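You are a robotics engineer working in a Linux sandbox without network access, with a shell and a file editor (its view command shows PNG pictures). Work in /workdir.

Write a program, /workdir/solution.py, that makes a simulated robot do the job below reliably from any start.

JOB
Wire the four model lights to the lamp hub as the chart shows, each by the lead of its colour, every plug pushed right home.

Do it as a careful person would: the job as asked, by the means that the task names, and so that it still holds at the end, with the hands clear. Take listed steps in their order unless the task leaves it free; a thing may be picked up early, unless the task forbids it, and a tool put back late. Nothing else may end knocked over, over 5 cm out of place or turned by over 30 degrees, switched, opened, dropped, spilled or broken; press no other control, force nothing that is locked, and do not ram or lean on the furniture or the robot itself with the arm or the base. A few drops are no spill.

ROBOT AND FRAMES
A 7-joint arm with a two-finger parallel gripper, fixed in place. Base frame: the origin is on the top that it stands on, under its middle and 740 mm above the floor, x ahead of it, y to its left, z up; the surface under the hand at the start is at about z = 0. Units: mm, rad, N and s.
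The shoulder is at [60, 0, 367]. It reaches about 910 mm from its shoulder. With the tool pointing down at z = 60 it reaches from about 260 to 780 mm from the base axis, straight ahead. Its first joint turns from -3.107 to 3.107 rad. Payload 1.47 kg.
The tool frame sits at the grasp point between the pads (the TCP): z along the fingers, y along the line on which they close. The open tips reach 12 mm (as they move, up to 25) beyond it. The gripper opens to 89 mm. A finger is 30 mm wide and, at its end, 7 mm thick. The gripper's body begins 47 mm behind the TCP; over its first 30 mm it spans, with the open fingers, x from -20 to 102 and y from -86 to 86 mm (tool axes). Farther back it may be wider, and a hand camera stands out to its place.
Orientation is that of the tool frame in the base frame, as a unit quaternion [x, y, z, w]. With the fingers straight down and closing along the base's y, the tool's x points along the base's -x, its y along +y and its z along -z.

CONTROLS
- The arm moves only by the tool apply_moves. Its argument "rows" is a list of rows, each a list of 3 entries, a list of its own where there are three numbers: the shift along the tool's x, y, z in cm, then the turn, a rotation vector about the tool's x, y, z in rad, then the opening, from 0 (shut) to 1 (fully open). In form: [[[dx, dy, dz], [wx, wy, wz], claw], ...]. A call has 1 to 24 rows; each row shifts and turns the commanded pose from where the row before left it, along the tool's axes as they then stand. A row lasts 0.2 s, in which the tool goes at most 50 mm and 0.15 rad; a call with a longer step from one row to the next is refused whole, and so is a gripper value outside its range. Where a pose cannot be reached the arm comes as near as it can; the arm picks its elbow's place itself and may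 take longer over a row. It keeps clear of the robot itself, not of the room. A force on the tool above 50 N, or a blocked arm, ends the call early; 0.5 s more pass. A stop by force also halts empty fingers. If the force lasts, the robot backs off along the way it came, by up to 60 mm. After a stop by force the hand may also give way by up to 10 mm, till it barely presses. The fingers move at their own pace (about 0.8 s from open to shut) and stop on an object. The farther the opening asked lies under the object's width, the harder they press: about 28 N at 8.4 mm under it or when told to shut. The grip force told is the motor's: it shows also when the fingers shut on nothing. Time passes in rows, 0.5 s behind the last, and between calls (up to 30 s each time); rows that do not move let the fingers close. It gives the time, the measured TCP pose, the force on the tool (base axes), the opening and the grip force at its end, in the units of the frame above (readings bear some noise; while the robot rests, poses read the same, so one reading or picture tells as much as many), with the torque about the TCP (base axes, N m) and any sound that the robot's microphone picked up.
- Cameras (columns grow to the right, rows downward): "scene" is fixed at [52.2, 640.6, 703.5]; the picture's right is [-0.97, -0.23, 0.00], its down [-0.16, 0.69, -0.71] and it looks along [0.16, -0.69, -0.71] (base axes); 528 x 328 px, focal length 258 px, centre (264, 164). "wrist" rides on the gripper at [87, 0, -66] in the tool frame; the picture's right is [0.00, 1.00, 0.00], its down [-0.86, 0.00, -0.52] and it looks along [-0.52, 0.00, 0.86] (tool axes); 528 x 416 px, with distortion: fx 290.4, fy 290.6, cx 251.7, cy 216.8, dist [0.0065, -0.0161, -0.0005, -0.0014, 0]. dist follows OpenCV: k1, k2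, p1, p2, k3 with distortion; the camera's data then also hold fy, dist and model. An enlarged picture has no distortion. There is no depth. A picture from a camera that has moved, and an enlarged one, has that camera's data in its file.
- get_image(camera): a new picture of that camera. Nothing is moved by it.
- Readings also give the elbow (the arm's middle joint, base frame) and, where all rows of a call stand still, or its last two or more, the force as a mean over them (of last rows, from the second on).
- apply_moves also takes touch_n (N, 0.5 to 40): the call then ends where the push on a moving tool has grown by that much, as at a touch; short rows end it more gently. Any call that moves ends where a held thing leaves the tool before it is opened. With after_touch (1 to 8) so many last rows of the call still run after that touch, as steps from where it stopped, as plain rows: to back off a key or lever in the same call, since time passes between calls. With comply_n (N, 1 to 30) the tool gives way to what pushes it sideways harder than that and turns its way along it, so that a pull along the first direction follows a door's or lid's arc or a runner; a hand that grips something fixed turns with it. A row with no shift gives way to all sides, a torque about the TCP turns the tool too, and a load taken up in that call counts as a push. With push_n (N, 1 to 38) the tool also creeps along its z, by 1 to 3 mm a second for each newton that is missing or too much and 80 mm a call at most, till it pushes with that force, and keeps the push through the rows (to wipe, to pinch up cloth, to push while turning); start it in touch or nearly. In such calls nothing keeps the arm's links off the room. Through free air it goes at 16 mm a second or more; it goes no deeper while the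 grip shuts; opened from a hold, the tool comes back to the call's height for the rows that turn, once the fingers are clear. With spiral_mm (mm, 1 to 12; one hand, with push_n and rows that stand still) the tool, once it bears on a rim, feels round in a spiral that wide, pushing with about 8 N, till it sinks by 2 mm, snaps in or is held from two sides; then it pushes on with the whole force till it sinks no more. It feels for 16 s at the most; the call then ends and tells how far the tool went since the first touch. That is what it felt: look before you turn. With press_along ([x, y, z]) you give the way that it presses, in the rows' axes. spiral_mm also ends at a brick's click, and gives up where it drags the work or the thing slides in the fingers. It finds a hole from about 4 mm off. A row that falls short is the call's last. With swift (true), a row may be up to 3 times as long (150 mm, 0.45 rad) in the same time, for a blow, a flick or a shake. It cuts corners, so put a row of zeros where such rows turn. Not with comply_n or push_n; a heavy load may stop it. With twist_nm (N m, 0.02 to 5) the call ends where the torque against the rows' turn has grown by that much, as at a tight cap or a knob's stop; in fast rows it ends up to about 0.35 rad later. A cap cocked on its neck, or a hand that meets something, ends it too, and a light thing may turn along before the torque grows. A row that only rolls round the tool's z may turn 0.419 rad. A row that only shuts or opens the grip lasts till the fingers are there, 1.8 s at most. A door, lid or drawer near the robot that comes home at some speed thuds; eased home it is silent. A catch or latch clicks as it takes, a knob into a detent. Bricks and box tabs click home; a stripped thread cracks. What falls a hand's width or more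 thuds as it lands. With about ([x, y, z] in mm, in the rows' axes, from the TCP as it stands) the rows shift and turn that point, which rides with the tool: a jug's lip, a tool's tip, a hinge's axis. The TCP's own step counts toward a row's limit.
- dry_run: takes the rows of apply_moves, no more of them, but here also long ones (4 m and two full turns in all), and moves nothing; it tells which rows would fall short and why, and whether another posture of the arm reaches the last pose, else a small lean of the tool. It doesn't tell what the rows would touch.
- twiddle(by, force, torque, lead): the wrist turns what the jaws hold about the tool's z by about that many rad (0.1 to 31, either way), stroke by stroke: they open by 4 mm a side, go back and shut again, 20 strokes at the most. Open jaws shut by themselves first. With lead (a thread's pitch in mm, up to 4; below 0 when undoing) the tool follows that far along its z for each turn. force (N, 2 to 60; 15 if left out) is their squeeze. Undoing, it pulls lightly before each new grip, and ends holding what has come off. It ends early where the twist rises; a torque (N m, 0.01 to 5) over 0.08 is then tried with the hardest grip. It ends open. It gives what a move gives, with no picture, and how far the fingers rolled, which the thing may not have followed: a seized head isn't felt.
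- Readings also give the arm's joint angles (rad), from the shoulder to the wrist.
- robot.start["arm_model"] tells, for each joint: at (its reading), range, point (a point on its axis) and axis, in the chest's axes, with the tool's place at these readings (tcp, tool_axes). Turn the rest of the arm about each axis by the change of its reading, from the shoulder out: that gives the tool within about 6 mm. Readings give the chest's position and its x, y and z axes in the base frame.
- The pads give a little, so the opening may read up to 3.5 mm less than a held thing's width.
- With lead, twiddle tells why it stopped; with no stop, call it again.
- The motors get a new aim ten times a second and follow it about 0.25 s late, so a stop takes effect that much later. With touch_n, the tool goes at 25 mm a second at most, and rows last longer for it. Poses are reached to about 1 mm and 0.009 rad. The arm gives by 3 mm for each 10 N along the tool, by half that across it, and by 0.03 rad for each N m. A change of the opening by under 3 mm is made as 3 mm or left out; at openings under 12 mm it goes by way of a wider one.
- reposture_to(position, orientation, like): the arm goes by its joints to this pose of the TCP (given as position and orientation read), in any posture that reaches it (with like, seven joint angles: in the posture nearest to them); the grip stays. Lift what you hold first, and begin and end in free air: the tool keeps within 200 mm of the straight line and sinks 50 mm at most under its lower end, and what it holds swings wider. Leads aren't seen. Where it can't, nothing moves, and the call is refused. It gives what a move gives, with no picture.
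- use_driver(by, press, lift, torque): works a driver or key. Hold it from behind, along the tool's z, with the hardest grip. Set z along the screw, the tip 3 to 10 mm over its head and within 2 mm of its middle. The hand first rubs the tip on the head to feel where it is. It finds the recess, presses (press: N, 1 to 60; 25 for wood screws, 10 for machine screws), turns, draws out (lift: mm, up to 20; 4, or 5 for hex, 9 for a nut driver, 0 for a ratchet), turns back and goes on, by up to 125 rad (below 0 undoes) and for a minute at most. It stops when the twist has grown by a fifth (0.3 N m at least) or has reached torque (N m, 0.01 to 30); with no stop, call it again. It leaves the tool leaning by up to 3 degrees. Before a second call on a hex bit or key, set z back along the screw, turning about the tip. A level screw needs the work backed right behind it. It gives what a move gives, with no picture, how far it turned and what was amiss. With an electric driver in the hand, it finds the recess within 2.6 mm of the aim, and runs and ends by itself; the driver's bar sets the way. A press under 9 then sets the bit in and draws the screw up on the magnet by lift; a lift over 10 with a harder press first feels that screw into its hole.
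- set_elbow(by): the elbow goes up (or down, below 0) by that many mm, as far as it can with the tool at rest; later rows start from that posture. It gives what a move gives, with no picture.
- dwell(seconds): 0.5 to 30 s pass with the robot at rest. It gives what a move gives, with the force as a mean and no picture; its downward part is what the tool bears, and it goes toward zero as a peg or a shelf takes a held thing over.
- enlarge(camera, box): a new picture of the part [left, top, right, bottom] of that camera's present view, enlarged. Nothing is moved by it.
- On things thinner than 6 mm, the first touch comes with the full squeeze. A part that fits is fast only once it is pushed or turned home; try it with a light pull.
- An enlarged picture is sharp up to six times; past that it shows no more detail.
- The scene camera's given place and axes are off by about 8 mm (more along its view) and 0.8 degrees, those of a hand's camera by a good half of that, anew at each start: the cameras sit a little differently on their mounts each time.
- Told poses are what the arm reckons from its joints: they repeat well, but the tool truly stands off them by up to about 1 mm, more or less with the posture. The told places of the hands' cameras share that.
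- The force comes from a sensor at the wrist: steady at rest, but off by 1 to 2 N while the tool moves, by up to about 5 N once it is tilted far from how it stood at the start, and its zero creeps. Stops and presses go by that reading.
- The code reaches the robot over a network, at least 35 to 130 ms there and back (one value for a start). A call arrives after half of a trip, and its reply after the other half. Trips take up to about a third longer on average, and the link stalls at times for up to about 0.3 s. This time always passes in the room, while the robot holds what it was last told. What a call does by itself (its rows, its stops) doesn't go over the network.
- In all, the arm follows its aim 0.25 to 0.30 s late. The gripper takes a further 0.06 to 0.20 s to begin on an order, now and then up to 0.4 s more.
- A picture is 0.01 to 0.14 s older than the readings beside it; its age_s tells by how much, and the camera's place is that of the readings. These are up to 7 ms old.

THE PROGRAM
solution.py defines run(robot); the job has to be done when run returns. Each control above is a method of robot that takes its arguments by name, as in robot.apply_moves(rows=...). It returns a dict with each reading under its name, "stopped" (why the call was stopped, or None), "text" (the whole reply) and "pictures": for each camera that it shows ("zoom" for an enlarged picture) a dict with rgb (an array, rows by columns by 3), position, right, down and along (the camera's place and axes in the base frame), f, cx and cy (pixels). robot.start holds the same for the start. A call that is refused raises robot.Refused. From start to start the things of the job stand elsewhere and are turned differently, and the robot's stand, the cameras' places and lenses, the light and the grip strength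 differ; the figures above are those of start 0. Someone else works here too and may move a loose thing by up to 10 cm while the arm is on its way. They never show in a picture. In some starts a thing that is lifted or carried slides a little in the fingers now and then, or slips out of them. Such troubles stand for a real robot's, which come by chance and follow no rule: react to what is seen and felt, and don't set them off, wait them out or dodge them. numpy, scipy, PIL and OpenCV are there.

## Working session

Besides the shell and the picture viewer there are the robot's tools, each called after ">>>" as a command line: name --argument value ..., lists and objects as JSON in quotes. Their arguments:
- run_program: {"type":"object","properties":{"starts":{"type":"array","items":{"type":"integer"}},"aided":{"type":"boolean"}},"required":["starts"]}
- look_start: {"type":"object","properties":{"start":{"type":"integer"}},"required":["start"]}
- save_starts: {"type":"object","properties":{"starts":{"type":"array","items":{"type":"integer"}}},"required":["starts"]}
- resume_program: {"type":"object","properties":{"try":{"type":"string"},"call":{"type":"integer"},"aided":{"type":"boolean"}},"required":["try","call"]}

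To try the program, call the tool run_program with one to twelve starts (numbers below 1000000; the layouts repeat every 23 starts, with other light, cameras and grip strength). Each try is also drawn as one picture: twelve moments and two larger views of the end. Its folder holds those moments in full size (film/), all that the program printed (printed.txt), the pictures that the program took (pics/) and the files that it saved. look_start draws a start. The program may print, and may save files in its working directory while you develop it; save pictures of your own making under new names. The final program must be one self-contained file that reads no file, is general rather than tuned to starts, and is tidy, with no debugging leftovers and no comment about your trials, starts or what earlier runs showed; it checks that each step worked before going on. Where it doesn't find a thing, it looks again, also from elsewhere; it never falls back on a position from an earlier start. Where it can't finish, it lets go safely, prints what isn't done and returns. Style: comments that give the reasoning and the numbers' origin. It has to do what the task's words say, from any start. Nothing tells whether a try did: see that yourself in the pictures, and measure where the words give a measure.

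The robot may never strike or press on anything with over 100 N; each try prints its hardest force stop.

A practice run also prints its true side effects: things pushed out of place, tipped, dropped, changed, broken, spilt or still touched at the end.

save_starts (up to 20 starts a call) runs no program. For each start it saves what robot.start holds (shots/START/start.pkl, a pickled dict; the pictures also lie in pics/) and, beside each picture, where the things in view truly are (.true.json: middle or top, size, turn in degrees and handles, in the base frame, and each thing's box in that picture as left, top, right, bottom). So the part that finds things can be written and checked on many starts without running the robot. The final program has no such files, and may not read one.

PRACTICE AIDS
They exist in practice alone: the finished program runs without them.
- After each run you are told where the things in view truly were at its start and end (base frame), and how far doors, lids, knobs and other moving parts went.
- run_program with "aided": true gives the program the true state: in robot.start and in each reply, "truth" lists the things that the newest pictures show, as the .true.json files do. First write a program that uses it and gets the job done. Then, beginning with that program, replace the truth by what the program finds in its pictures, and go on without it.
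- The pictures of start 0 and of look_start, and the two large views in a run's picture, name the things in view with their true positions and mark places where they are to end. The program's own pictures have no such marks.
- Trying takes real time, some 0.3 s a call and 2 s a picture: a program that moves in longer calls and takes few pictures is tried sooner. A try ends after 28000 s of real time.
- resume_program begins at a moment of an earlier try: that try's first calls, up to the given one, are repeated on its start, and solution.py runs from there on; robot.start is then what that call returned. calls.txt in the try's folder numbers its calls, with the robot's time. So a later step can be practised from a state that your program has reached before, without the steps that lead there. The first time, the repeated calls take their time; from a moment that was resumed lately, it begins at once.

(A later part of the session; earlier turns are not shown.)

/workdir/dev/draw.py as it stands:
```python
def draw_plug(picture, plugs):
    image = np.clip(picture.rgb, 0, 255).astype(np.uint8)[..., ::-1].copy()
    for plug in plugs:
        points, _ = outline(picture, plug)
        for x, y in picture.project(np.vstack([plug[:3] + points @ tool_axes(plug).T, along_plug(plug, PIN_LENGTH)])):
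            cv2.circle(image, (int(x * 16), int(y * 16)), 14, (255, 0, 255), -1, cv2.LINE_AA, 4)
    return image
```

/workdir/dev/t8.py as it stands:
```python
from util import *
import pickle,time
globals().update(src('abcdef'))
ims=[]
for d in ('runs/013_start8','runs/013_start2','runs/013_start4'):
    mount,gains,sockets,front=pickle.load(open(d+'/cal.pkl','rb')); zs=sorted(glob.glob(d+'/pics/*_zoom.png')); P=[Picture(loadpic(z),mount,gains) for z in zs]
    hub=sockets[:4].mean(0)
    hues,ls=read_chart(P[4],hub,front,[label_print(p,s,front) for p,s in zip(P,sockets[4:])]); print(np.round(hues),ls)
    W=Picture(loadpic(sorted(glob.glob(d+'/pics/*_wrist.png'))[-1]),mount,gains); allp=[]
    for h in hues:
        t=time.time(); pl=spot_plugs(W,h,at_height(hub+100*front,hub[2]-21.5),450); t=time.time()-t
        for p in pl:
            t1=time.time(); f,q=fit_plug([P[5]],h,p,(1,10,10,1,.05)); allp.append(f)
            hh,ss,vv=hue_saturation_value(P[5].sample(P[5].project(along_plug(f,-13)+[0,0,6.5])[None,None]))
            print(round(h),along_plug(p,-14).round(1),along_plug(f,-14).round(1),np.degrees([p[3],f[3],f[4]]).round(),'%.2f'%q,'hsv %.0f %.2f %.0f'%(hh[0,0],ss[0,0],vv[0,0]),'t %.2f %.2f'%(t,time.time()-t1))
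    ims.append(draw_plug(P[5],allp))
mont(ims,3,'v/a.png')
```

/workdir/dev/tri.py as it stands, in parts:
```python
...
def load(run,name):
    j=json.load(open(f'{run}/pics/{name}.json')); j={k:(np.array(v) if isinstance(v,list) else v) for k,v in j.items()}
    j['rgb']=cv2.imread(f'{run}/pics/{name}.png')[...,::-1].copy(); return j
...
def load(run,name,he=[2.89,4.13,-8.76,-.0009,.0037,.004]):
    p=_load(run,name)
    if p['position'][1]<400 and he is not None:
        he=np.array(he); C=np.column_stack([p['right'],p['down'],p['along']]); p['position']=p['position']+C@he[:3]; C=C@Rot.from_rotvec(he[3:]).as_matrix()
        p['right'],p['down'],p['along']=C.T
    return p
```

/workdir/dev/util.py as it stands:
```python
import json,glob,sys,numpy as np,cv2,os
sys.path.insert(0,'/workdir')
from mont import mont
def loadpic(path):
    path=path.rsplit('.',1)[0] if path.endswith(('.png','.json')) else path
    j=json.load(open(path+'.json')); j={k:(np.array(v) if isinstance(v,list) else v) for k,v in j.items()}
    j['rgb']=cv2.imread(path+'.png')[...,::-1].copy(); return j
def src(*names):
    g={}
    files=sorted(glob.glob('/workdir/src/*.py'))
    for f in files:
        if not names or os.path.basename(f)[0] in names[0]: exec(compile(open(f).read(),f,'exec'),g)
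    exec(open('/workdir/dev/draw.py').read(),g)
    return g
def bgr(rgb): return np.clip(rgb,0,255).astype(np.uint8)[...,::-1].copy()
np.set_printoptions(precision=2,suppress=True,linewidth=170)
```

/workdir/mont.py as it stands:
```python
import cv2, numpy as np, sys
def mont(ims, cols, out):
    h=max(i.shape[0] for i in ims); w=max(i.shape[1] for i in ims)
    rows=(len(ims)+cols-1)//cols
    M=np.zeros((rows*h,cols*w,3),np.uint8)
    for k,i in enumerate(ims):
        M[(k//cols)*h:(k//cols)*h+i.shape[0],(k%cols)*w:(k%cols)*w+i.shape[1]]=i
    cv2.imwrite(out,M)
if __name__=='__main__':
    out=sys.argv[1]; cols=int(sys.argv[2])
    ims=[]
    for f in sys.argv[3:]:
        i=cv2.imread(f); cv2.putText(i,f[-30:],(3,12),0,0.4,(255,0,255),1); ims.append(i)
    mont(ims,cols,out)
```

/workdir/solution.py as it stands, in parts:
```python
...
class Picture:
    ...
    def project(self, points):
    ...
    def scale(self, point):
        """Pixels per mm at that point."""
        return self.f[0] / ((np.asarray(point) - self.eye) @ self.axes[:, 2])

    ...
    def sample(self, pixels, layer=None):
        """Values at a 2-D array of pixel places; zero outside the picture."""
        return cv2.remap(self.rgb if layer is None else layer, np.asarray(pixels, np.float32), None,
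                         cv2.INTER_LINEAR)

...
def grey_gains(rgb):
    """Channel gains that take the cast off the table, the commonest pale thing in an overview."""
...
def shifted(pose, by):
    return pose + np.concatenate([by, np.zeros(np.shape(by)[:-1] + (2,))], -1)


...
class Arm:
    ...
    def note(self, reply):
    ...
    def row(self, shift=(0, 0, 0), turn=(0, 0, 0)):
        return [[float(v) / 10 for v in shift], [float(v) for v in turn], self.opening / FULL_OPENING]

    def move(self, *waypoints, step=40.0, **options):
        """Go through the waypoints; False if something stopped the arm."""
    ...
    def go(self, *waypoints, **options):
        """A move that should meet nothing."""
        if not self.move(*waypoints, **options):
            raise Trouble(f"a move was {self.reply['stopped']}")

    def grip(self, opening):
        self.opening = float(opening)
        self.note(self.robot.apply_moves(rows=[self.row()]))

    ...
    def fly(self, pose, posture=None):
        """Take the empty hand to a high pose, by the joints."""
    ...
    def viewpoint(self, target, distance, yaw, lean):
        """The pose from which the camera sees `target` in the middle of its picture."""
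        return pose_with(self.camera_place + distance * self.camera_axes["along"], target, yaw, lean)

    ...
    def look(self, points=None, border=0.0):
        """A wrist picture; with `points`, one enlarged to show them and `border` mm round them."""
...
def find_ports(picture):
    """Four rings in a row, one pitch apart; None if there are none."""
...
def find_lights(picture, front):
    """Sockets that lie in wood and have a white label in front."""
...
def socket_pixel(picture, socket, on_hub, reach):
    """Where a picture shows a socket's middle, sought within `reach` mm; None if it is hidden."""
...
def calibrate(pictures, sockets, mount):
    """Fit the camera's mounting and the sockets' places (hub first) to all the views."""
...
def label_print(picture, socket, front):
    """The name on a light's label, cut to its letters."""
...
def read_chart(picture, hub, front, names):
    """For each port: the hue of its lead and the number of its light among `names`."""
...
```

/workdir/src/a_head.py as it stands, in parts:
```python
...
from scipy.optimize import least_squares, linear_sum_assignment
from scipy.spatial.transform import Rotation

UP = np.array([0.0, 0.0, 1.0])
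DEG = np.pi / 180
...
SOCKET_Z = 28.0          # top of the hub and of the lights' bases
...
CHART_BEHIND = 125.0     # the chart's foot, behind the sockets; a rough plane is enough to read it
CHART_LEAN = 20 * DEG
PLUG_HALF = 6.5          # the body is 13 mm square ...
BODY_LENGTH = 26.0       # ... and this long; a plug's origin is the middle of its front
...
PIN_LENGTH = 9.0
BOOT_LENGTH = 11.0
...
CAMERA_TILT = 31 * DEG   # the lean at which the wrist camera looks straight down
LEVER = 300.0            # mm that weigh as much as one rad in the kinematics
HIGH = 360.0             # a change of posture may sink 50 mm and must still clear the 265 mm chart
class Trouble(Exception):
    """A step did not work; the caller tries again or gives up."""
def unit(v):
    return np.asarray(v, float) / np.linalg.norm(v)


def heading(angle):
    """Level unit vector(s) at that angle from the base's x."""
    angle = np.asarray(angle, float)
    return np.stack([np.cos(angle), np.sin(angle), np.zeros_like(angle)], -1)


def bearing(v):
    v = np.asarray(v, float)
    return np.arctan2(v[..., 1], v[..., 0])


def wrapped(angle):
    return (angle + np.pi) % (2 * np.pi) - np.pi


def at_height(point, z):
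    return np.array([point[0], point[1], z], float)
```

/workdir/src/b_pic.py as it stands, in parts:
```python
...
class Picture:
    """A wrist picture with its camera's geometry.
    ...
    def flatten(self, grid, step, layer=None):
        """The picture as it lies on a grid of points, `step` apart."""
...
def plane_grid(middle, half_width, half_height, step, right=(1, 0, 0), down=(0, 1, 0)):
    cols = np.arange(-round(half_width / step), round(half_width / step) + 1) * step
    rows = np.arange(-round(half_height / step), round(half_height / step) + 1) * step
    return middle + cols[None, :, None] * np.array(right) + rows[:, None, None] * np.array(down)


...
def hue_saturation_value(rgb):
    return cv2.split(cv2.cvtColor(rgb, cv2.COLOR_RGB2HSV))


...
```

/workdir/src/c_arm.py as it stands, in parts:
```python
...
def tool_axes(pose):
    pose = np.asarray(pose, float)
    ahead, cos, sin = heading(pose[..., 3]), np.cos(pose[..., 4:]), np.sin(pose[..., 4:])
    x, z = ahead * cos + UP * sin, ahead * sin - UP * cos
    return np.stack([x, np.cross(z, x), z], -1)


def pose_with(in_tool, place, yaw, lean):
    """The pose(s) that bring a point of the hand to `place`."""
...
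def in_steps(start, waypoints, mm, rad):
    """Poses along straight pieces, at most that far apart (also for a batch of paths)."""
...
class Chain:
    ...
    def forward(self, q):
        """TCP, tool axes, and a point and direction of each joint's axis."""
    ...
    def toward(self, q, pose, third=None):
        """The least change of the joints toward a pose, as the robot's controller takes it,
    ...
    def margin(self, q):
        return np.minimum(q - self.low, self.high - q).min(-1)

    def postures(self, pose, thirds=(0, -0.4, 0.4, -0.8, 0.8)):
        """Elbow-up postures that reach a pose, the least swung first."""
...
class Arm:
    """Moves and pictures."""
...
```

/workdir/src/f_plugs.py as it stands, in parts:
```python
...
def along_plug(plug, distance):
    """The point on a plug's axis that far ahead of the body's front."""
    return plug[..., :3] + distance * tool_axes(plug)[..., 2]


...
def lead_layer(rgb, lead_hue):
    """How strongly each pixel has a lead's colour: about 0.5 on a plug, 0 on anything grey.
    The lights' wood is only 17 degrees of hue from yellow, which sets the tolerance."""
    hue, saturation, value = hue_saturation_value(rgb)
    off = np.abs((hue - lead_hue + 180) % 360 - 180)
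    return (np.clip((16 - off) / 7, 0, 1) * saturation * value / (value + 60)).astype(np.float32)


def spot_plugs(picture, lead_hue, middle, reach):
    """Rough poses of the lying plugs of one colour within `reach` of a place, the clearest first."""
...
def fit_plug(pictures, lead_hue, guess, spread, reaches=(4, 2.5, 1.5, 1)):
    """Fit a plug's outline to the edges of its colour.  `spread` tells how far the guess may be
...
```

```bash
cd /workdir; cat > dev/t9.py <<'E'
from util import *
import pickle,time
globals().update(src('abcdef'))
for d in ('runs/013_start8','runs/013_start2','runs/013_start4'):
    mount,gains,sockets,front=pickle.load(open(d+'/cal.pkl','rb')); zs=sorted(glob.glob(d+'/pics/*_zoom.png')); P=[Picture(loadpic(z),mount,gains) for z in zs]
    hub=sockets[:4].mean(0)
    upward = np.cos(CHART_LEAN) * UP - np.sin(CHART_LEAN) * front
    middle = at_height(hub - CHART_BEHIND * front, 0) + 140 * upward
    flat = P[4].flatten(plane_grid(middle, 400, 190, 1, np.cross(UP, front), -upward), 1)
    hue, saturation, value = hue_saturation_value(flat)
    for t in (.45,.3):
      _, parts, boxes, _ = cv2.connectedComponentsWithStats(((saturation>t)&(value>40)).astype(np.uint8))
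      print(t,[b.tolist() for b in boxes[1:] if b[4]>100 and b[1]<330], saturation[240:260,300].max())
E
python3 dev/t9.py
```

```text
0.45 [[230, 122, 160, 14, 1072], [226, 182, 163, 13, 975], [223, 245, 22, 12, 229], [365, 245, 23, 12, 234], [218, 309, 170, 15, 1081]] 0.4378502
0.3 [[229, 121, 162, 16, 1386], [226, 181, 164, 15, 1337], [222, 244, 167, 14, 1045], [217, 308, 172, 17, 1608]] 0.4378502
0.45 [[261, 123, 162, 15, 1330], [258, 183, 165, 16, 1218], [256, 247, 167, 14, 1024], [252, 311, 173, 17, 1494]] 0.53061247
0.3 [[261, 123, 163, 16, 1576], [258, 182, 166, 17, 1505], [255, 246, 169, 16, 1382], [251, 310, 174, 19, 1807]] 0.53061247
0.45 [[274, 115, 158, 15, 1308], [271, 174, 162, 14, 1312], [269, 235, 164, 14, 1136], [265, 298, 170, 17, 1609]] 0.60338736
0.3 [[273, 114, 160, 16, 1598], [271, 173, 162, 16, 1400], [268, 234, 166, 16, 1430], [265, 297, 170, 19, 1745]] 0.60338736
```

```bash
cd /workdir; sed -i 's/coloured = (saturation > 0.45) \& (value > 40)/coloured = (saturation > 0.25) \& (value > 50)/' src/e_chart.py; python3 dev/t8.py && echo ok
```

```text
[  51. -138.  132.    3.] [2 0 3 1]
51 [539.5  20.5   6.7] [539.9  19.5   6.9] [210. 214.  89.] 1.00 hsv 52 0.65 217 t 0.37 0.07
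51 [572.  -14.5   6.7] [573.3 -15.6   7.1] [210. 215.  89.] 1.00 hsv 51 0.64 213 t 0.37 0.08
51 [ 668.5 -181.6    6.7] [ 668.5 -181.6    6.7] [280. 280.  90.] 0.00 hsv 0 0.00 0 t 0.37 0.02
-138 [393.9 -11.1   6.7] [392.4 -11.5   6.2] [350. 352.  91.] 0.99 hsv 220 0.59 188 t 0.12 0.11
-138 [408.9  33.9   6.7] [407.5  35.    6. ] [350. 351.  91.] 1.00 hsv 219 0.61 195 t 0.12 0.12
-138 [ 721.4 -357.5    6.7] [ 721.4 -357.5    6.7] [ 0.  0. 90.] 0.00 hsv 0 0.00 0 t 0.12 0.02
132 [655.9  59.6   6.7] [658.1  59.4   6.2] [160. 159.  91.] 0.90 hsv 135 0.54 142 t 0.21 0.12
132 [ 533.4 -291.3    6.7] [ 533.4 -291.3    6.7] [180. 180.  90.] 0.00 hsv 0 0.00 0 t 0.21 0.02
132 [664.6 107.1   6.7] [666.9 106.9   6.2] [160. 159.  91.] 0.82 hsv 134 0.56 138 t 0.21 0.14
132 [ 692.7 -291.3    6.7] [ 692.7 -291.3    6.7] [ 0.  0. 90.] 0.00 hsv 0 0.00 0 t 0.21 0.02
132 [ 597.2 -291.3    6.7] [ 597.2 -291.3    6.7] [180. 180.  90.] 0.00 hsv 0 0.00 0 t 0.21 0.02
3 [484.   76.5   6.7] [483.9  76.6   6.9] [340. 339.  89.] 1.00 hsv 2 0.62 194 t 0.15 0.06
3 [ 530.9 -233.8    6.7] [ 530.9 -233.8    6.7] [180. 180.  90.] 0.00 hsv 0 0.00 0 t 0.15 0.02
3 [509.  117.8   6.7] [508.6 118.    6.8] [340. 339.  90.] 1.00 hsv 2 0.65 192 t 0.15 0.07
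3 [ 672.7 -233.8    6.7] [ 672.7 -233.8    6.7] [ 0.  0. 90.] 0.00 hsv 0 0.00 0 t 0.15 0.02
[  52. -140.  133.    3.] [2 0 3 1]
52 [598.4 -15.8   6.1] [598.5 -16.2   6.4] [160. 162.  90.] 1.00 hsv 52 0.63 214 t 0.52 0.07
52 [604.7  33.    6.1] [605.5  32.2   6.2] [160. 162.  90.] 1.00 hsv 51 0.68 216 t 0.52 0.14
52 [729.7 -94.    6.1] [729.4 -93.4   6.1] [190. 189.  90.] 0.29 hsv 39 0.43 197 t 0.52 0.10
52 [343.5 -91.7   6.1] [341.6 -92.7   6.1] [180. 175.  90.] 0.11 hsv 39 0.46 191 t 0.52 0.11
-140 [526.5 -24.2   6.1] [526.1 -25.2   6. ] [ 0. -4. 90.] 1.00 hsv 220 0.51 191 t 0.11 0.07
-140 [537.7  23.3   6.1] [537.8  22.2   5.5] [ 0. -4. 91.] 1.00 hsv 219 0.56 196 t 0.11 0.11
133 [638.4  88.7   6.1] [639.5  89.1   5.8] [200. 200.  91.] 0.93 hsv 135 0.53 142 t 0.19 0.10
133 [614.7 131.2   6.1] [615.7 131.5   5.9] [200. 200.  90.] 0.94 hsv 135 0.53 144 t 0.19 0.08
133 [ 546.  -290.4    6.1] [ 546.  -290.4    6.1] [180. 180.  90.] 0.00 hsv 0 0.00 0 t 0.19 0.02
133 [ 716.5 -290.4    6.1] [ 716.5 -290.4    6.1] [ 0.  0. 90.] 0.00 hsv 0 0.00 0 t 0.19 0.02
133 [ 666.5 -290.4    6.1] [ 666.5 -290.4    6.1] [ 0.  0. 90.] 0.00 hsv 0 0.00 0 t 0.19 0.02
133 [ 631.5 -290.4    6.1] [ 631.5 -290.4    6.1] [ 0.  0. 90.] 0.00 hsv 0 0.00 0 t 0.19 0.03
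133 [ 594.7 -290.4    6.1] [ 594.7 -290.4    6.1] [180. 180.  90.] 0.00 hsv 0 0.00 0 t 0.19 0.02
3 [484.   70.6   6.1] [483.6  70.4   6.2] [10.  7. 89.] 0.98 hsv 2 0.62 195 t 0.17 0.06
3 [ 697.7 -231.7    6.1] [ 697.7 -231.7    6.1] [ 0.  0. 90.] 0.00 hsv 0 0.00 0 t 0.17 0.02
3 [ 548.5 -231.7    6.1] [ 548.5 -231.7    6.1] [180. 180.  90.] 0.00 hsv 0 0.00 0 t 0.17 0.02
3 [486.5 119.4   6.1] [486.2 119.    5.9] [10.  7. 90.] 1.00 hsv 2 0.65 189 t 0.17 0.07
3 [ 639.7 -231.7    6.1] [ 639.7 -231.7    6.1] [180. 180.  90.] 0.00 hsv 0 0.00 0 t 0.17 0.02
3 [ 618.5 -231.7    6.1] [ 618.5 -231.7    6.1] [180. 180.  90.] 0.00 hsv 0 0.00 0 t 0.17 0.03
[  52. -141.  134.    3.] [2 0 3 1]
52 [570.2 -38.5   7.9] [571.9 -38.5   8.4] [180. 181.  89.] 0.96 hsv 51 0.70 186 t 0.42 0.07
52 [561.5   9.    7.9] [563.3   9.5   8.2] [180. 180.  89.] 1.00 hsv 52 0.70 189 t 0.42 0.07
-141 [399.5 -15.1   7.9] [399.3 -15.1   7.4] [20. 19. 91.] 0.98 hsv 219 0.53 163 t 0.19 0.11
-141 [392.   32.4   7.9] [391.7  32.9   7.5] [20. 19. 90.] 0.87 hsv 219 0.57 169 t 0.19 0.12
134 [496.3  23.5   7.9] [497.5  22.3   7.5] [150. 154.  90.] 1.00 hsv 136 0.41 134 t 0.16 0.07
134 [482.6 -22.8   7.9] [483.8 -24.4   7.8] [150. 154.  90.] 1.00 hsv 136 0.38 133 t 0.16 0.06
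134 [ 429.  -301.     7.9] [ 429.  -301.     7.9] [180. 180.  90.] 0.00 hsv 0 0.00 0 t 0.16 0.02
134 [ 597.  -302.3    7.9] [ 597.  -302.3    7.9] [ 0.  0. 90.] 0.00 hsv 0 0.00 0 t 0.16 0.03
134 [ 477.  -301.     7.9] [ 477.  -301.     7.9] [ 0.  0. 90.] 0.00 hsv 0 0.00 0 t 0.16 0.02
3 [460.8  69.7   7.9] [461.5  69.6   7.9] [30. 27. 90.] 1.00 hsv 3 0.61 171 t 0.22 0.09
3 [ 432.7 -242.3    7.9] [ 432.7 -242.3    7.9] [180. 180.  90.] 0.00 hsv 0 0.00 0 t 0.22 0.02
3 [ 580.7 -242.3    7.9] [ 580.7 -242.3    7.9] [ 0.  0. 90.] 0.00 hsv 0 0.00 0 t 0.22 0.02
3 [447.1 116.    7.9] [447.3 116.1   7.9] [30. 27. 90.] 1.00 hsv 2 0.65 169 t 0.22 0.05
3 [ 534.5 -242.3    7.9] [ 534.5 -242.3    7.9] [ 0.  0. 90.] 0.00 hsv 0 0.00 0 t 0.22 0.02
ok
```

```bash
cd /workdir; sed -i 's|np.clip((16 - off) / 7, 0, 1)|np.clip((12 - off) / 6, 0, 1)|; s|is only 17 degrees of hue from yellow|is only 13 to 17 degrees of hue from yellow|' src/f_plugs.py
cat > src/g_bench.py <<'E'
# --------------------------------------------------------------------------
# Room for the hand
# --------------------------------------------------------------------------

# Balls (x, y, z, radius) that cover the nearly shut hand, in the tool's axes.
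HAND = np.array([(x, side * y, z, r) for x, y, z, r in (
    (10, 13, 20, 5), (-10, 13, 20, 5),                                     # finger tips
    (0, 16, -2, 12), (0, 26, -24, 15), (0, 48, -42, 18),                   # fingers and knuckles
    (0, 24, -72, 30), (0, 16, -112, 37), (-38, 0, -98, 20),                # body
    (90, 0, -80, 19), (60, 0, -102, 14),                                   # camera
    (0, 0, -160, 47), (0, 0, -205, 47), (0, 0, -250, 48),                  # wrist
) for side in ((1, -1) if y else (1,))], float)
TIPS = 4
FOREARM_RADIUS = 55.0


class Bench:
    """The fixed things: sockets (the hub's first), and boxes round all that the hand must miss."""

    def __init__(self, sockets, front):
        self.sockets, self.front = sockets, front
        self.hub = sockets[:4].mean(0)
        self.right = np.cross(UP, front)
        self.table = self.hub[2] - SOCKET_Z
        self.boxes = []      # middle, half sizes, axes
        for middle, half in (((17, 42, 84), (128, 173, 16)), ((60, 0, 260), (65, 65, 160))):
            self.boxes.append((np.array(middle), half, np.eye(3)))      # the robot's plate and column
        self.add(self.hub, 95, -28, 43, SOCKET_Z)
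        for socket in sockets[4:]:
            self.add(socket, 40, -83, 43, SOCKET_Z)
            self.add(socket, 24, -80, -40, 170)                         # the model on its base
        for height in (60, 150, 270):                                   # the leaning chart, in steps
            self.add(self.hub, 330, -300, 20 - CHART_BEHIND - 0.4 * max(height - 90, 0), height)

    def add(self, place, half_width, back, ahead, height):
        middle = at_height(place + (back + ahead) / 2 * self.front, self.table + height / 2)
        self.boxes.append((middle, (half_width, (ahead - back) / 2, height / 2),
                           np.column_stack([self.right, self.front, UP])))

    def spot(self, across, ahead, height=0.0):
        level = self.hub + np.multiply.outer(across, self.right) + np.multiply.outer(ahead, self.front)
        return level + (height - SOCKET_Z) * UP

    def ahead(self, point):
        return (point[..., :3] - self.hub) @ self.front

    def clearance(self, centres, radii):
        """The least gap between any of these balls and any box, for each set of balls."""
        gap = np.full(centres.shape[:-1], np.inf)
        for middle, half, axes in self.boxes:
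            beyond = np.maximum(np.abs((centres - middle) @ axes) - half, 0)
            gap = np.minimum(gap, np.einsum("...i,...i", beyond, beyond))
        return (np.sqrt(gap) - radii).min(-1)

    def hand_clearance(self, poses):
        centres = poses[:, None, :3] + HAND[:, :3] @ tool_axes(poses).transpose(0, 2, 1)
        return self.clearance(centres[:, TIPS:], HAND[TIPS:, 3]).clip(
            None, 8 + self.clearance(centres[:, :TIPS], HAND[:TIPS, 3]))      # tips are meant to come close


def shortfall(value, wanted):
    return np.maximum(1 - value / wanted, 0) ** 2


def rehearse(chain, bench, q, start, waypoints):
    """Follow a batch of paths as the controller would.  Gives the last postures and a risk:
    0 with room to spare everywhere, 1 at a touch or a joint's end, more beyond."""
    risk = np.zeros(len(q))
    for pose in in_steps(start, waypoints, 30, 0.18):
        before, length = q, 0.02 + np.linalg.norm((pose - start) / [LEVER, LEVER, LEVER, 1, 1], axis=-1)
        for _ in range(3):
            change, miss = chain.toward(q, pose)
            q = q + change
        _, _, points, axes = chain.forward(q)
        forearm = points[:, 5, None] - axes[:, 4, None] * np.array([0, 100, 200])[:, None]
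        gap = np.minimum(bench.hand_clearance(np.broadcast_to(pose, (len(q), 5))),
                         bench.clearance(forearm, FOREARM_RADIUS))
        gap = np.minimum(gap, forearm[..., 2].min(1) - FOREARM_RADIUS - bench.table)
        whirl = np.abs(q - before).max(1) / length      # large near a singular posture
        risk = np.max([risk, shortfall(gap, 14), shortfall(chain.margin(q), 0.25), miss / 4,
                       (np.maximum(whirl - 2.5, 0) / 4) ** 2], 0)
        start = pose
    return q, risk


E
cat > dev/t10.py <<'E'
from util import *
import pickle,time
globals().update(src('abcdefg'))
class R: start=pickle.load(open('shots/0/start.pkl','rb'))
a=Arm(R); ch=a.chain
def bench(hub,f):
    front=heading(f*DEG); r=np.cross(UP,front); return Bench(np.array([np.r_[hub,28]+u*r for u in (-60,-20,20,60,-300,-185,185,300)]),front)
CORNER=np.array([-15,0,25.])
if __name__=='__main__':
  yaws=np.arange(-180,180,15)
  for hub,f in (((460,-155),90),((560,-55),90),((472,319),135)):
    b=bench(hub,f); print(hub,'yaw rel front -180..165; digit=10*risk')
    for v in (110,200):
      for u in (160,80,0,-80,-160):
        s=b.spot(u,v,1); line=''
        Q=[];Y=[]
        for y in yaws:
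            p=pose_with(CORNER,s,(f+y)*DEG,0); q=ch.postures(p,(0,-.5,.5)); Q+=list(q); Y+=[y]*len(q)
        Y=np.array(Y); y=(f+Y)*DEG
        q,risk=rehearse(ch,b,np.array(Q),pose_with(CORNER,s,y,0),[pose_with(CORNER,s,y,l*DEG) for l in range(10,61,10)])
        print(v,'%4d'%u,s[:2].round(),''.join((str(int(10*risk[Y==k].min())) if (Y==k).any() and risk[Y==k].min()<1 else '.')+('|' if k%90==75 else '') for k in yaws))
  for hub,f in (((460,-155),90),((458,-105),90),((460,-55),90),((560,-155),90),((560,-55),90),((472,319),135)):
    b=bench(hub,f); print(hub)
    for n in (0,4,5,6,7):
      out=[]
      for lean in (30,40):
        Q=[];Y=[]; s=b.sockets[n]; tip=np.array([3.5,0,49]) 
        for y in yaws:
            p=pose_with(tip,s+100*UP,(f+y)*DEG,-lean*DEG); q=ch.postures(p,(0,-.5,.5)); Q+=list(q); Y+=[y]*len(q)
        Y=np.array(Y); y=(f+Y)*DEG
        q,risk=rehearse(ch,b,np.array(Q),pose_with(tip,s+100*UP,y,-lean*DEG),[pose_with(tip,s-9*UP,y,-lean*DEG)])
        out.append(''.join((str(int(10*risk[Y==k].min())) if (Y==k).any() and risk[Y==k].min()<1 else '.')+('|' if k%90==75 else '') for k in yaws))
      print(n,s[:2].round(),*out)
E
time python3 dev/t10.py
```

```text
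(460, -155) yaw rel front -180..165; digit=10*risk
110  160 [300. -45.] 3.....|......|......|749.51|
110   80 [380. -45.] 254...|......|.....6|211233|
110    0 [460. -45.] 11331.|......|.....6|421110|
110  -80 [540. -45.] 001010|16....|......|...100|
110 -160 [620. -45.] 000210|01....|......|.....0|
200  160 [300.  45.] 208...|......|.15.94|7.37.7|
200   80 [380.  45.] 3246..|......|.33211|222123|
200    0 [460.  45.] 01133.|..29.2|101112|451121|
200  -80 [540.  45.] 000111|001610|0..1..|...500|
200 -160 [620.  45.] 000101|001210|......|.....1|
(560, -55) yaw rel front -180..165; digit=10*risk
110  160 [400.  55.] 1223..|......|.....1|122112|
110   80 [480.  55.] 000221|66....|.....6|331111|
110    0 [560.  55.] 000101|16....|......|....10|
110  -80 [640.  55.] 000011|16....|......|......|
110 -160 [720.  55.] .00011|11....|......|......|
200  160 [400. 145.] 11113.|......|.82121|155212|
200   80 [480. 145.] 000022|150...|100010|396111|
200    0 [560. 145.] 000022|000841|0000..|.....1|
200  -80 [640. 145.] 600010|000.10|0.....|......|
200 -160 [720. 145.] ..0011|001210|......|......|
(472, 319) yaw rel front -180..165; digit=10*risk
110  160 [281. 284.] 1126..|......|.....2|441111|
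110   80 [338. 340.] 0002..|......|.....6|441110|
110    0 [394. 397.] 00010.|16....|......|....30|
110  -80 [451. 453.] 000011|16....|......|......|
110 -160 [507. 510.] .00121|00....|......|......|
200  160 [217. 347.] 11125.|......|.52121|244112|
200   80 [274. 404.] 00002.|......|000012|...310|
200    0 [331. 460.] 000022|..0.20|0003..|.....2|
200  -80 [387. 517.] .00010|000.10|0.....|......|
200 -160 [444. 574.] ..0121|222220|......|......|
(460, -155)
0 [ 520. -155.] ......|.00000|000000|0001..| ......|.00000|000000|000...|
4 [ 760. -155.] ......|......|000001|......| ......|......|000001|......|
5 [ 645. -155.] ......|..0000|000000|9.....| ......|....00|000000|0.....|
6 [ 275. -155.] ......|900000|2.....|......| ......|000000|1.....|......|
7 [ 160. -155.] ......|.11...|......|......| ......|.106..|......|......|
(458, -105)
0 [ 518. -105.] ......|.00000|000000|0001..| ......|.00000|000000|000...|
4 [ 758. -105.] ......|......|000001|......| ......|......|000001|......|
5 [ 643. -105.] ......|..0000|000000|9.....| ......|....00|000000|0.....|
6 [ 273. -105.] ......|900000|2.....|......| ......|000000|1.....|......|
7 [ 158. -105.] ......|.12...|......|......| ......|.109..|......|......|
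(460, -55)
0 [520. -55.] ......|.00000|000000|0001..| ......|.00000|000000|900...|
4 [760. -55.] ......|......|000001|......| ......|......|000001|......|
5 [645. -55.] ......|..0000|000000|9.....| ......|....00|000000|0.....|
6 [275. -55.] ......|900000|1.....|......| ......|000000|03....|......|
7 [160. -55.] ......|.13...|......|......| ......|.106..|......|......|
(560, -155)
0 [ 620. -155.] ......|.00000|000000|0001..| ......|...000|000000|000...|
4 [ 860. -155.] ......|......|...001|......| ......|......|..1001|......|
5 [ 745. -155.] ......|.....9|000000|9.....| ......|......|000000|0.....|
6 [ 375. -155.] ......|900000|0000.1|......| ......|000000|0000.1|......|
7 [ 260. -155.] ......|.10000|4.....|......| ......|.10000|3.....|......|
(560, -55)
0 [620. -55.] ......|.00000|000000|0001..| ......|...000|000000|000...|
4 [860. -55.] ......|......|...001|......| ......|......|...001|......|
5 [745. -55.] ......|......|000000|9.....| ......|......|000000|0.....|
6 [375. -55.] ......|900000|00000.|......| ......|000000|000018|......|
7 [260. -55.] ......|.10000|3.....|......| ......|.10000|0.....|......|
(472, 319)
0 [514. 361.] ......|..0000|000000|0001..| ......|...900|000000|000...|
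4 [684. 531.] ......|......|....01|......| ......|......|...001|......|
5 [603. 450.] ......|......|000000|9.....| ......|......|000000|0.....|
6 [341. 188.] ......|900000|00000.|......| ......|000000|00000.|......|
7 [260. 107.] ......|.10000|......|......| ......|.10000|......|......|
real	0m39.469s
user	0m36.896s
sys	0m0.162s
```

```bash
cd /workdir; cat > src/h_plan.py <<'E'
# --------------------------------------------------------------------------
# Routes.  All functions take one pose or a batch of them.
# --------------------------------------------------------------------------

OVER = 60 * DEG                    # the hand's lean over a lying plug; at 67 degrees its body meets the table
HEEL = np.array([-15.0, 0, 25])    # the corner of the finger tips that is lowest then
TIP_MIDDLE = np.array([0.0, 0, 25])
HEEL_BACK = 19.5                   # behind the body's front: the other corner then ends 4.5 mm above a socket
CARRY = 95.0                       # of a plug's front above the sockets: clear of seated plugs
SLACK_REACH = 300.0                # how far from its seated end a 440 mm lead is set down at most


def from_above(plug, below=3.0):
    """The hand across the middle of a plug's body, its tips that far below the axis."""
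    return pose_with(TIP_MIDDLE - below * UP, along_plug(plug, -BODY_LENGTH / 2), plug[..., 3], plug[..., 4] - LYING)


def leaning_over(plug, lean=OVER, clear=1.5):
    """The hand leaning back over a lying plug, with its heel that far above the table."""
    back = np.interp(lean, [0, OVER], [BODY_LENGTH / 2 - HEEL[0], HEEL_BACK])
    return pose_with(HEEL, along_plug(plug, -back) + (clear - PLUG_HALF) * UP, plug[..., 3], lean)


def hold_of(hand, plug):
    """How a plug sits in the hand: its front in the tool's axes, and its lean less the hand's."""
    return tool_axes(hand).T @ (plug[:3] - hand[:3]), plug[4] - hand[4]


def way_to_stage(grasp, staged, below=3.0):
    """From one place on the table to another; coming down forward lays the cord straight behind."""
    down = from_above(staged, below)
    return [shifted(grasp, 60 * UP), shifted(down, 60 * UP - 40 * heading(down[..., 3])), shifted(down, 5 * UP)]


def way_to_socket(bench, hand, hold, socket, yaw):
    """From leaning over a plug to holding it upright above a socket, coming from the front."""
    point, lean = hold
    start = hand[..., :3] + tool_axes(hand) @ point
    risen = start + (socket[2] + CARRY - start[..., 2:]) * UP
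    above = socket + CARRY * UP
    before = above + 60 * unit(bench.front + unit(at_height(bench.hub - socket + 200 * bench.front, 0)))
    return [shifted(hand, 40 * UP), pose_with(point, risen, hand[..., 3], 10 * DEG),
            pose_with(point, (risen + before) / 2, yaw, 0), pose_with(point, before, yaw, -lean),
            pose_with(point, above, yaw, -lean)]


def turns(start, ends):
    """All ways of turning from each start to each end, short of 250 degrees: rows of the start, and turns."""
    short = wrapped(ends - np.reshape(start, (-1, 1)))
    turn = np.stack([short, short - 2 * np.pi * np.sign(short)], -1)
    rows, cols, _ = np.nonzero(np.abs(turn) < 250 * DEG)
    return rows, cols, turn[np.abs(turn) < 250 * DEG]


def plan_insertion(chain, bench, q, hand, hold, socket):
    """The cost and the yaw of the best way on from each of a batch of postures."""
    point, lean = hold
    yaws = bearing(bench.front) + np.arange(-90, 91, 10) * DEG
    room = bench.hand_clearance(pose_with(point, socket, yaws, -lean))
    yaws = yaws[room > min(6, room.max() - 4)]
    rows, _, turn = turns(hand[:, 3], yaws)
    yaw = hand[rows, 3] + turn
    way = way_to_socket(bench, hand[rows], hold, socket, yaw) + [pose_with(point, socket, yaw, -lean)]
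    _, risk = rehearse(chain, bench, q[rows], hand[rows], way)
    # Leaning to the front keeps the fingers out of the way of the neighbouring ports' cords.
    cost = 4 * risk + 100 * (risk > 1) + 0.3 * np.abs(turn) + 0.6 * wrapped(yaw - bearing(bench.front)) ** 2
    best = [np.flatnonzero(rows == n)[cost[rows == n].argmin()] for n in range(len(q))]
    return cost[best], yaw[best]


def staging_places(bench, litter, plug, tether):
    """Poses in which a plug could be set down in front of the row, with their costs.
    `litter` holds the points of the table where something coloured lies."""
    across, ahead, yaw = (a.ravel() for a in np.meshgrid(
        np.arange(-260, 261, 20), np.arange(70, 221, 15), bearing(bench.front) + np.arange(24) * 15 * DEG))
    places = np.column_stack([bench.spot(across, ahead, PLUG_HALF), yaw, np.full(len(yaw), LYING)])
    trees = cKDTree(litter[:, :2])
    gaps = [trees.query(along_plug(places, d)[:, :2])[0] for d in (5, -15, -35)]
    cost = 6 * shortfall(np.min(gaps, 0), 34) + np.linalg.norm(places[:, :3] - plug[:3], axis=1) / 300
    if tether is not None:
        to_tether = tether - along_plug(places, -BODY_LENGTH - BOOT_LENGTH)
        distance = np.linalg.norm(to_tether[:, :2], axis=1)
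        # A plug that points back at its lead's seated end needs a loop of cord behind it.
        needed = distance + 35 * np.abs(wrapped(bearing(to_tether) - yaw - np.pi))
        cost += 100 * (needed > SLACK_REACH + 40) + np.maximum(needed - SLACK_REACH + 60, 0) / 60 + 3 * shortfall(distance, 160)
    cost += 4 * shortfall(bench.hand_clearance(leaning_over(places)), 14)
    return places, cost


def plan_route(chain, bench, plug, litter, socket, tether):
    """The posture in which to come down on a plug, and where to set it down for the second grip."""
    grasp = from_above(plug)
    top = np.array([*grasp[:2], HIGH, grasp[3], 0])
    postures = chain.postures(top)
    if not len(postures):
        raise Trouble("a plug is out of reach")
    low, risk = rehearse(chain, bench, postures, top, [grasp])
    kept = np.argsort(risk.round(1), kind="stable")[:3]
    places, costs = staging_places(bench, litter, plug, tether)
    # The arm has a say too, so keep some places for every yaw, well apart from one another.
    chosen = []
    for yaw in np.unique(places[:, 3]):
        left = np.flatnonzero((places[:, 3] == yaw) & (costs < 8))
        for _ in range(5):
            if len(left):
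                chosen.append(left[costs[left].argmin()])
                left = left[np.linalg.norm(places[left, :2] - places[chosen[-1], :2], axis=1) > 55]
    if not chosen:
        raise Trouble("there is no room to set a plug down")
    rows, cols, turn = turns(np.full(len(kept), grasp[3]), places[chosen, 3])
    first, staged, cost = kept[rows], places[chosen][cols], costs[chosen][cols] + 0.25 * turn ** 2
    staged[:, 3] = grasp[3] + turn
    way = way_to_stage(grasp, staged) + [leaning_over(staged, lean) for lean in (OVER / 2, OVER)]
    q, more = rehearse(chain, bench, low[first], grasp, way)
    cost += 4 * (risk[first] + more) + 100 * (np.maximum(risk[first], more) > 1) + 0.3 * np.abs(postures[first, 2])
    best = np.argsort(cost)[:24]
    hold = hold_of(way[-1][0], staged[0])
    total = cost[best] + plan_insertion(chain, bench, q[best], way[-1][best], hold, socket)[0]
    if total.min() > 100:
        raise Trouble("no safe route was found")
    best = best[total.argmin()]
    log("plan", total.min().round(2), "q", postures[first[best]].round(1), "stage", staged[best, :2].round(),
        np.degrees([grasp[3], staged[best, 3]]).round(), "risk", risk[first[best]].round(2), more[best].round(2))
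    return top, postures[first[best]], staged[best]


E
cat > src/i_job.py <<'E'
# --------------------------------------------------------------------------
# The job
# --------------------------------------------------------------------------

CAGE = 18.0       # an opening that lets a plug lie still but not swing round
STRADDLE = 26.0


def high_view(arm, target, yaw, lean):
    """A pose at the safe height from which the camera looks at the target."""
    near, far = (arm.viewpoint(target, distance, yaw, lean) for distance in (0, 1))
    return arm.viewpoint(target, (HIGH - near[2]) / (far[2] - near[2]), yaw, lean)


def find_row(arm):
    """Look down on the table from several places until the hub and the lights beside it are seen."""
    for azimuth, radius in ((20, 500), (0, 450), (50, 500), (-30, 500), (85, 450), (-65, 450)):
        try:
            arm.fly(arm.viewpoint(radius * heading(azimuth * DEG), 600, (azimuth + 90) * DEG, CAMERA_TILT))
        except Trouble:
            continue
        picture = arm.look()
        arm.gains = grey_gains(picture.data["rgb"])
        picture = Picture(picture.data, arm.mount, arm.gains)
        ports = find_ports(picture)
        if ports is not None:
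            square = np.cross(unit(ports[-1] - ports[0]), UP)
            counts = [len(find_lights(picture, side * square)) for side in (1, -1)]
            if counts[0] != counts[1]:
                yield ports.mean(0), square if counts[0] > counts[1] else -square


def survey(arm, hub, front):
    """Measure the sockets and the camera's mounting, and read the chart.
    Gives the bench, and for each port its lead's hue and the number of its light's socket."""
    yaw, right = bearing(front), np.cross(UP, front)
    arm.fly(high_view(arm, hub + 20 * front, yaw, CAMERA_TILT))
    pictures = [arm.look()]
    ports, lights = find_ports(pictures[0]), find_lights(pictures[0], front)
    if ports is None or len(lights) != len(ports):
        raise Trouble("not all the sockets are in view")
    sockets = np.array([*sorted(ports, key=right.dot), *sorted(lights, key=right.dot)])
    labels = [arm.look(socket + 10 * front, 45) for socket in sockets[4:]]
    # Turns about two axes tell the camera's offset from the sockets' places.
    for turn, lean in ((0, 0), (50, 20), (0, -15), (-90, 5), (180, 31), (180, 55)):
        pose = high_view(arm, hub, yaw + turn * DEG, lean * DEG)
        if len(arm.chain.postures(pose)):
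            arm.fly(pose)
            pictures.append(arm.look())
    arm.mount, sockets = calibrate(pictures + labels, sockets, arm.mount)
    bench = Bench(sockets, heading(bearing(sockets[3] - sockets[0]) - np.pi / 2))
    names = [label_print(picture, socket, bench.front) for picture, socket in zip(labels, sockets[4:])]
    arm.fly(arm.viewpoint(bench.spot(0, -170, 220), 430, yaw, -14 * DEG))
    hues, lights = read_chart(arm.look(bench.spot(np.array([-330, 330]), -160, 130)), bench.hub, bench.front, names)
    return bench, hues, 4 + lights


class Wiring:
    def __init__(self, arm, bench, hues, lights):
        self.arm, self.bench, self.hues, self.lights = arm, bench, hues, lights
        self.seated = {}      # socket number: the plug's pose

    # ---- finding the loose plugs

    def overview(self):
        arm, bench = self.arm, self.bench
        arm.fly(high_view(arm, bench.spot(0, 110, SOCKET_Z), bearing(bench.front), CAMERA_TILT))
        return arm.look()

    def loose_plugs(self, picture, lead):
        """The lying plugs of a lead, each confirmed in an enlarged picture."""
        bench, plugs = self.bench, []
        for guess in spot_plugs(picture, self.hues[lead], bench.spot(0, 100, PLUG_HALF), 450):
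            middle = along_plug(guess, -BODY_LENGTH / 2)
            if bench.ahead(middle) > 30 and len(plugs) < 2:
                plug, share = fit_plug([self.arm.look(middle, 50)], self.hues[lead], guess, (3, 10, 10, 1, 0.1))
                if share > 0.55:
                    plugs.append(plug)
        return plugs

    def litter(self, picture, plug, lead):
        """Points of the table covered by leads, except for the end that is about to be moved."""
        grid = plane_grid(self.bench.spot(0, 130, 3), 420, 130, 2, self.bench.right, self.bench.front)
        points = [self.bench.sockets]
        for n, hue in enumerate(self.hues):
            covered = grid[picture.sample(picture.project(grid), lead_layer(picture.rgb, hue)) > 0.08]
            if n == lead:
                covered = covered[np.linalg.norm(covered - along_plug(plug, -35), axis=1) > 48]
            points.append(covered)
        return np.vstack(points)

    # ---- the first grip, from above

    def pick(self, lead, plug, top, posture):
        """Take a lying plug from above; gives how far the tips reach below its axis."""
        arm, hue = self.arm, self.hues[lead]
        arm.grip(STRADDLE)
        arm.fly(top, posture)
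        arm.go(shifted(from_above(plug), 150 * UP))
        # Someone may have moved the lead while the arm was on its way.
        far = arm.look(along_plug(plug, -BODY_LENGTH / 2), 55)
        near_by = spot_plugs(far, hue, along_plug(plug, -BODY_LENGTH / 2), 45)
        near_by = [p for p in near_by if np.linalg.norm(p[:2] - plug[:2]) < 20 and abs(wrapped(p[3] - plug[3])) < 0.5]
        if not near_by:
            raise Trouble("the plug is no longer where it was")
        plug, share = fit_plug([far], hue, np.r_[near_by[0][:3], plug[3] + wrapped(near_by[0][3] - plug[3]), plug[4]],
                               (3, 10, 10, 1, 0.1))
        arm.go(shifted(from_above(plug), 50 * UP))
        near = arm.look(along_plug(plug, -BODY_LENGTH / 2), 30)
        plug, share = fit_plug([far, near], hue, plug, (10, 10, 10, 1, 0.5))
        log("pick", plug[:3].round(1), np.degrees(plug[3:]).round(), round(share, 2))
        if share < 0.55:
            raise Trouble("the plug is not clearly seen")
        below = 2.0      # the tips then pass over any cord that lies beside it
        grasp = from_above(plug, below)
        arm.go(shifted(grasp, 16 * UP))
        if not arm.move(grasp, step=4, touch_n=4):
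            raise Trouble("a finger came down on something")
        self.clasp()
        return below

    def clasp(self):
        self.arm.grip(0)
        log("width", self.arm.width)
        if not 10.5 < self.arm.width < 14.5:
            raise Trouble(f"the fingers shut to {self.arm.width:.1f} mm, not on a plug")

    def carry(self, *waypoints):
        """Move a held plug, stopping if its cord pulls."""
        for pose in waypoints:
            self.arm.go(pose, step=25)
            if self.arm.width < 9:
                raise Trouble("the plug slipped out of the fingers")

    # ---- the second grip, leaning over

    def regrip(self, lead, staged, below):
        """Set the held plug down and take it anew with the hand leaning over; gives the hold."""
        arm, hue = self.arm, self.hues[lead]
        staged = staged + [0, 0, 0, 2 * np.pi * round((arm.yaw - self.grasp_yaw) / (2 * np.pi)), 0]
        way = way_to_stage(arm.pose, staged, below)
        self.carry(*way)
        arm.move(shifted(way[-1], -9 * UP), step=1.2, touch_n=2)
        log("down", (arm.tcp[2] - from_above(staged, below)[2]).round(1), arm.force)
        arm.grip(CAGE)
        arm.go(*(leaning_over(staged, lean, 2.5) for lean in np.linspace(0, OVER, 7)), step=20)
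        plug = staged
        for _ in range(3):
            picture = arm.look(along_plug(plug, -BODY_LENGTH / 2), 32)
            plug = self.between_fingers(picture, hue, plug)
            hand = leaning_over(np.r_[plug[:2], staged[2], plug[3], LYING], OVER, 2.5)
            log("caged", (tool_axes(staged).T @ (plug[:3] - staged[:3])).round(1), np.degrees(plug[3:] - staged[3:]).round())
            if abs((hand[:3] - arm.tcp) @ heading(arm.yaw)) < 1.2:
                break
            arm.go(hand, step=10)
        start = arm.tcp[2]
        arm.move(shifted(arm.pose, -6 * UP), step=0.8, touch_n=2)
        log("heel", (arm.tcp + arm.axes @ HEEL)[2].round(1), arm.force)
        arm.go(shifted(arm.pose, 1.0 * UP))
        self.clasp()
        plug, share = fit_plug([arm.look(along_plug(plug, -BODY_LENGTH / 2), 26)], hue,
                               np.r_[plug[:2], staged[2], arm.yaw, LYING], (1, 3, 10, 0.01, 0.1))
        hold = hold_of(arm.pose, plug)
        log("hold", hold[0].round(1), np.degrees(hold[1]).round(1), round(share, 2))
        return hold

    def between_fingers(self, picture, hue, guess):
        """The plug between the parted fingers; it may have slid along."""
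        fits = [fit_plug([picture], hue, shifted(guess, slide * heading(guess[3])), (2, 5, 10, 0.3, 0.15))
                for slide in (0, -8, 8, -16, 16)]
        plug, share = max(fits, key=lambda fit: fit[1])
        if share < 0.5:
            raise Trouble("the plug is not seen between the fingers")
        return plug

    # ---- into the socket

    def insert(self, lead, number, hold):
        arm, bench, hue = self.arm, self.bench, self.hues[lead]
        socket = bench.sockets[number]
        cost, yaw = plan_insertion(arm.chain, bench, arm.joints[None], arm.pose[None], hold, socket)
        log("insert", cost.round(2), np.degrees([arm.yaw, yaw[0]]).round())
        yaw = yaw[0]
        self.carry(*way_to_socket(bench, arm.pose, hold, socket, yaw))
        yaw = arm.yaw + wrapped(yaw - arm.yaw)
        sightings = []
        for height in (80, 45, 18):
            self.carry(pose_with(hold[0], socket + height * UP, yaw, -hold[1]))
            held = np.r_[arm.tcp + arm.axes @ hold[0], arm.yaw, arm.pose[4] + hold[1]]
            picture = arm.look([socket] if height > 20 else [socket - 5 * UP, along_plug(held, -30)], 16 if height > 20 else 8)
            pixel = socket_pixel(picture, socket, number < 4, 6)
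            if pixel is not None:
                sightings.append((picture, pixel))
        fit = least_squares(lambda place: np.concatenate(
            [(p.project(place) - pixel) / p.scale(place) / 0.1 for p, pixel in sightings] + [(place - socket) / 1.5]), socket)
        log("socket", (fit.x - socket).round(1), len(sightings), fit.fun[:-3].round(1))
        socket = fit.x
        plug, share = fit_plug([picture], hue, held, (5, 3, 5, 0.01, 0.2))
        now = hold_of(arm.pose, plug)
        log("held", (tool_axes(held).T @ (plug[:3] - held[:3])).round(1), np.degrees(now[1]).round(1), round(share, 2))
        hold = now
        arm.go(pose_with(hold[0], socket + (PIN_LENGTH + 2) * UP, yaw, -hold[1]), step=10)
        before = arm.tcp
        reply = arm.note(arm.robot.apply_moves(rows=[arm.row()] * 2, push_n=20, spiral_mm=4,
                                               press_along=(arm.axes.T @ -UP).tolist()))
        log("push", (tool_axes(held).T @ (arm.tcp - before)).round(1), arm.force, extra(reply))
        arm.look(socket + 12 * UP, 28)
        arm.go(shifted(arm.pose, 4 * UP), step=10) if False else None
        arm.grip(STRADDLE)
        arm.go(shifted(arm.pose, -45 * arm.axes[:, 2]), step=15)
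        standing = np.r_[socket, yaw, 0]
        plug, share = fit_plug([arm.look(socket + 15 * UP, 28)], hue, standing, (0.5, 2, 10, 0.1, 0.05))
        log("seated", (plug[:3] - socket).round(1), round(share, 2))
        self.seated[number] = plug
        bench.add(socket, 8, -8, 8, SOCKET_Z + BODY_LENGTH + BOOT_LENGTH)

    def plug_in(self, lead, number):
        picture = self.overview()
        plugs = self.loose_plugs(picture, lead)
        if not plugs:
            raise Trouble("no loose plug of the lead is in view")
        plug = min(plugs, key=self.bench.ahead)
        other = [self.bench.sockets[n] for n in (lead, self.lights[lead]) if n in self.seated]
        top, posture, staged = plan_route(self.arm.chain, self.bench, plug, self.litter(picture, plug, lead),
                                          self.bench.sockets[number], other[0] if other else None)
        self.grasp_yaw = top[3]
        below = self.pick(lead, plug, top, posture)
        self.insert(lead, number, self.regrip(lead, staged, below))

    def let_go(self):
        arm = self.arm
        arm.grip(STRADDLE)
        arm.move(shifted(arm.pose, 60 * UP), step=20)


def run(robot):
    arm = Arm(robot)
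    for hub, front in find_row(arm):
        bench, hues, lights = survey(arm, hub, front)
        break
    save(arm, bench, hues, lights)
    wiring = Wiring(arm, bench, hues, lights)
    ends = [(lead, lead) for lead in range(4)]
    ends += sorted(enumerate(lights), key=lambda end: np.linalg.norm(bench.sockets[end[1]] - bench.hub))
    for lead, number in ends[:4]:
        log("==", lead, number)
        try:
            wiring.plug_in(lead, number)
        except Trouble as trouble:
            log("TROUBLE", trouble)
            wiring.let_go()
    wiring.overview()
E
cat > dev/dbg.py <<'E'


import pickle
_LOG = open("log.txt", "w")
_CALLS = [0]
def log(*a):
    print(f"[{_CALLS[0]}]", *a, file=_LOG, flush=True)
    if a[0] in ("TROUBLE",): print(*a)
def extra(reply):
    return [l for l in reply['text'].split('\n') if not l.startswith(('time','position','orient','ft_f','moment','gripper_w','grasp_f','joint','elbow','chest'))]
def save(arm, bench, hues, lights):
    pickle.dump((arm.mount, arm.gains, bench.sockets, bench.front, hues, lights), open('cal.pkl', 'wb'))
    log("cal", arm.mount[:3].round(1), bench.hub.round(1), np.round(hues), lights)
np.set_printoptions(precision=2, suppress=True, linewidth=200)
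class _Counted:
    def __init__(s, r): s._r = r
    def __getattr__(s, k):
        v = getattr(s._r, k)
        if k in ('start', 'Refused') or not callable(v): return v
        def f(**kw):
            _CALLS[0] += 1
            return v(**kw)
        return f
_run = run
def run(robot):
    _run(_Counted(robot))
E
sed -i 's/^from scipy.spatial.transform/from scipy.spatial import cKDTree\nfrom scipy.spatial.transform/' src/a_head.py
sed -i 's/pose_with(TIP_MIDDLE - below \* UP,/pose_with(TIP_MIDDLE - [0, 0, below],/' src/h_plan.py
cat > mk.sh <<'E'
cd /workdir; cat src/*.py dev/dbg.py $1 > solution.py; python3 -m py_compile solution.py && wc -l solution.py
E
cat > dev/t11.py <<'E'
from util import *
import pickle,time
G=src('abcdefghi'); G['log']=print; globals().update(G)
class R: start=pickle.load(open('shots/0/start.pkl','rb'))
a=Arm(R)
d='runs/013_start4'
mount,gains,sockets,front=pickle.load(open(d+'/cal.pkl','rb')); b=Bench(sockets,front); hues=[52,-141,134,3]
W=Picture(loadpic(sorted(glob.glob(d+'/pics/*_wrist.png'))[-1]),mount,gains); w=Wiring(a,b,hues,[6,4,7,5])
for lead in range(4):
    p=min([p for p in spot_plugs(W,hues[lead],b.spot(0,100,6.5),450) if b.ahead(p)>30],key=b.ahead); t=time.time()
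    plan_route(a.chain,b,p,w.litter(W,p,lead),sockets[lead],None); print(p[:2].round(),time.time()-t)
E
python3 dev/t11.py; sh mk.sh
```

```text
plan 4.13 q [ 0.7  0.2 -0.8  1.8  0.1  1.2  3. ] stage [540.  70.] [180. 255.] risk 0.39 0.11
[556. -39.] 1.4851748943328857
plan 1.53 q [-0.  -0.5  0.   2.4  0.   1.2 -0.4] stage [520. 115.] [20. 90.] risk 0.0 0.09
[413. -10.] 1.9152426719665527
plan 1.32 q [-0.1 -0.2 -0.   2.1  0.   1.2 -2.7] stage [500. 100.] [150. 135.] risk 0.01 0.13
[472. -17.] 1.60782790184021
plan 1.2 q [ 0.2 -0.2  0.   2.2  0.   1.2 -0.3] stage [500. 115.] [30. 90.] risk 0.0 0.11
[474.  78.] 1.6516532897949219
1156 solution.py
```

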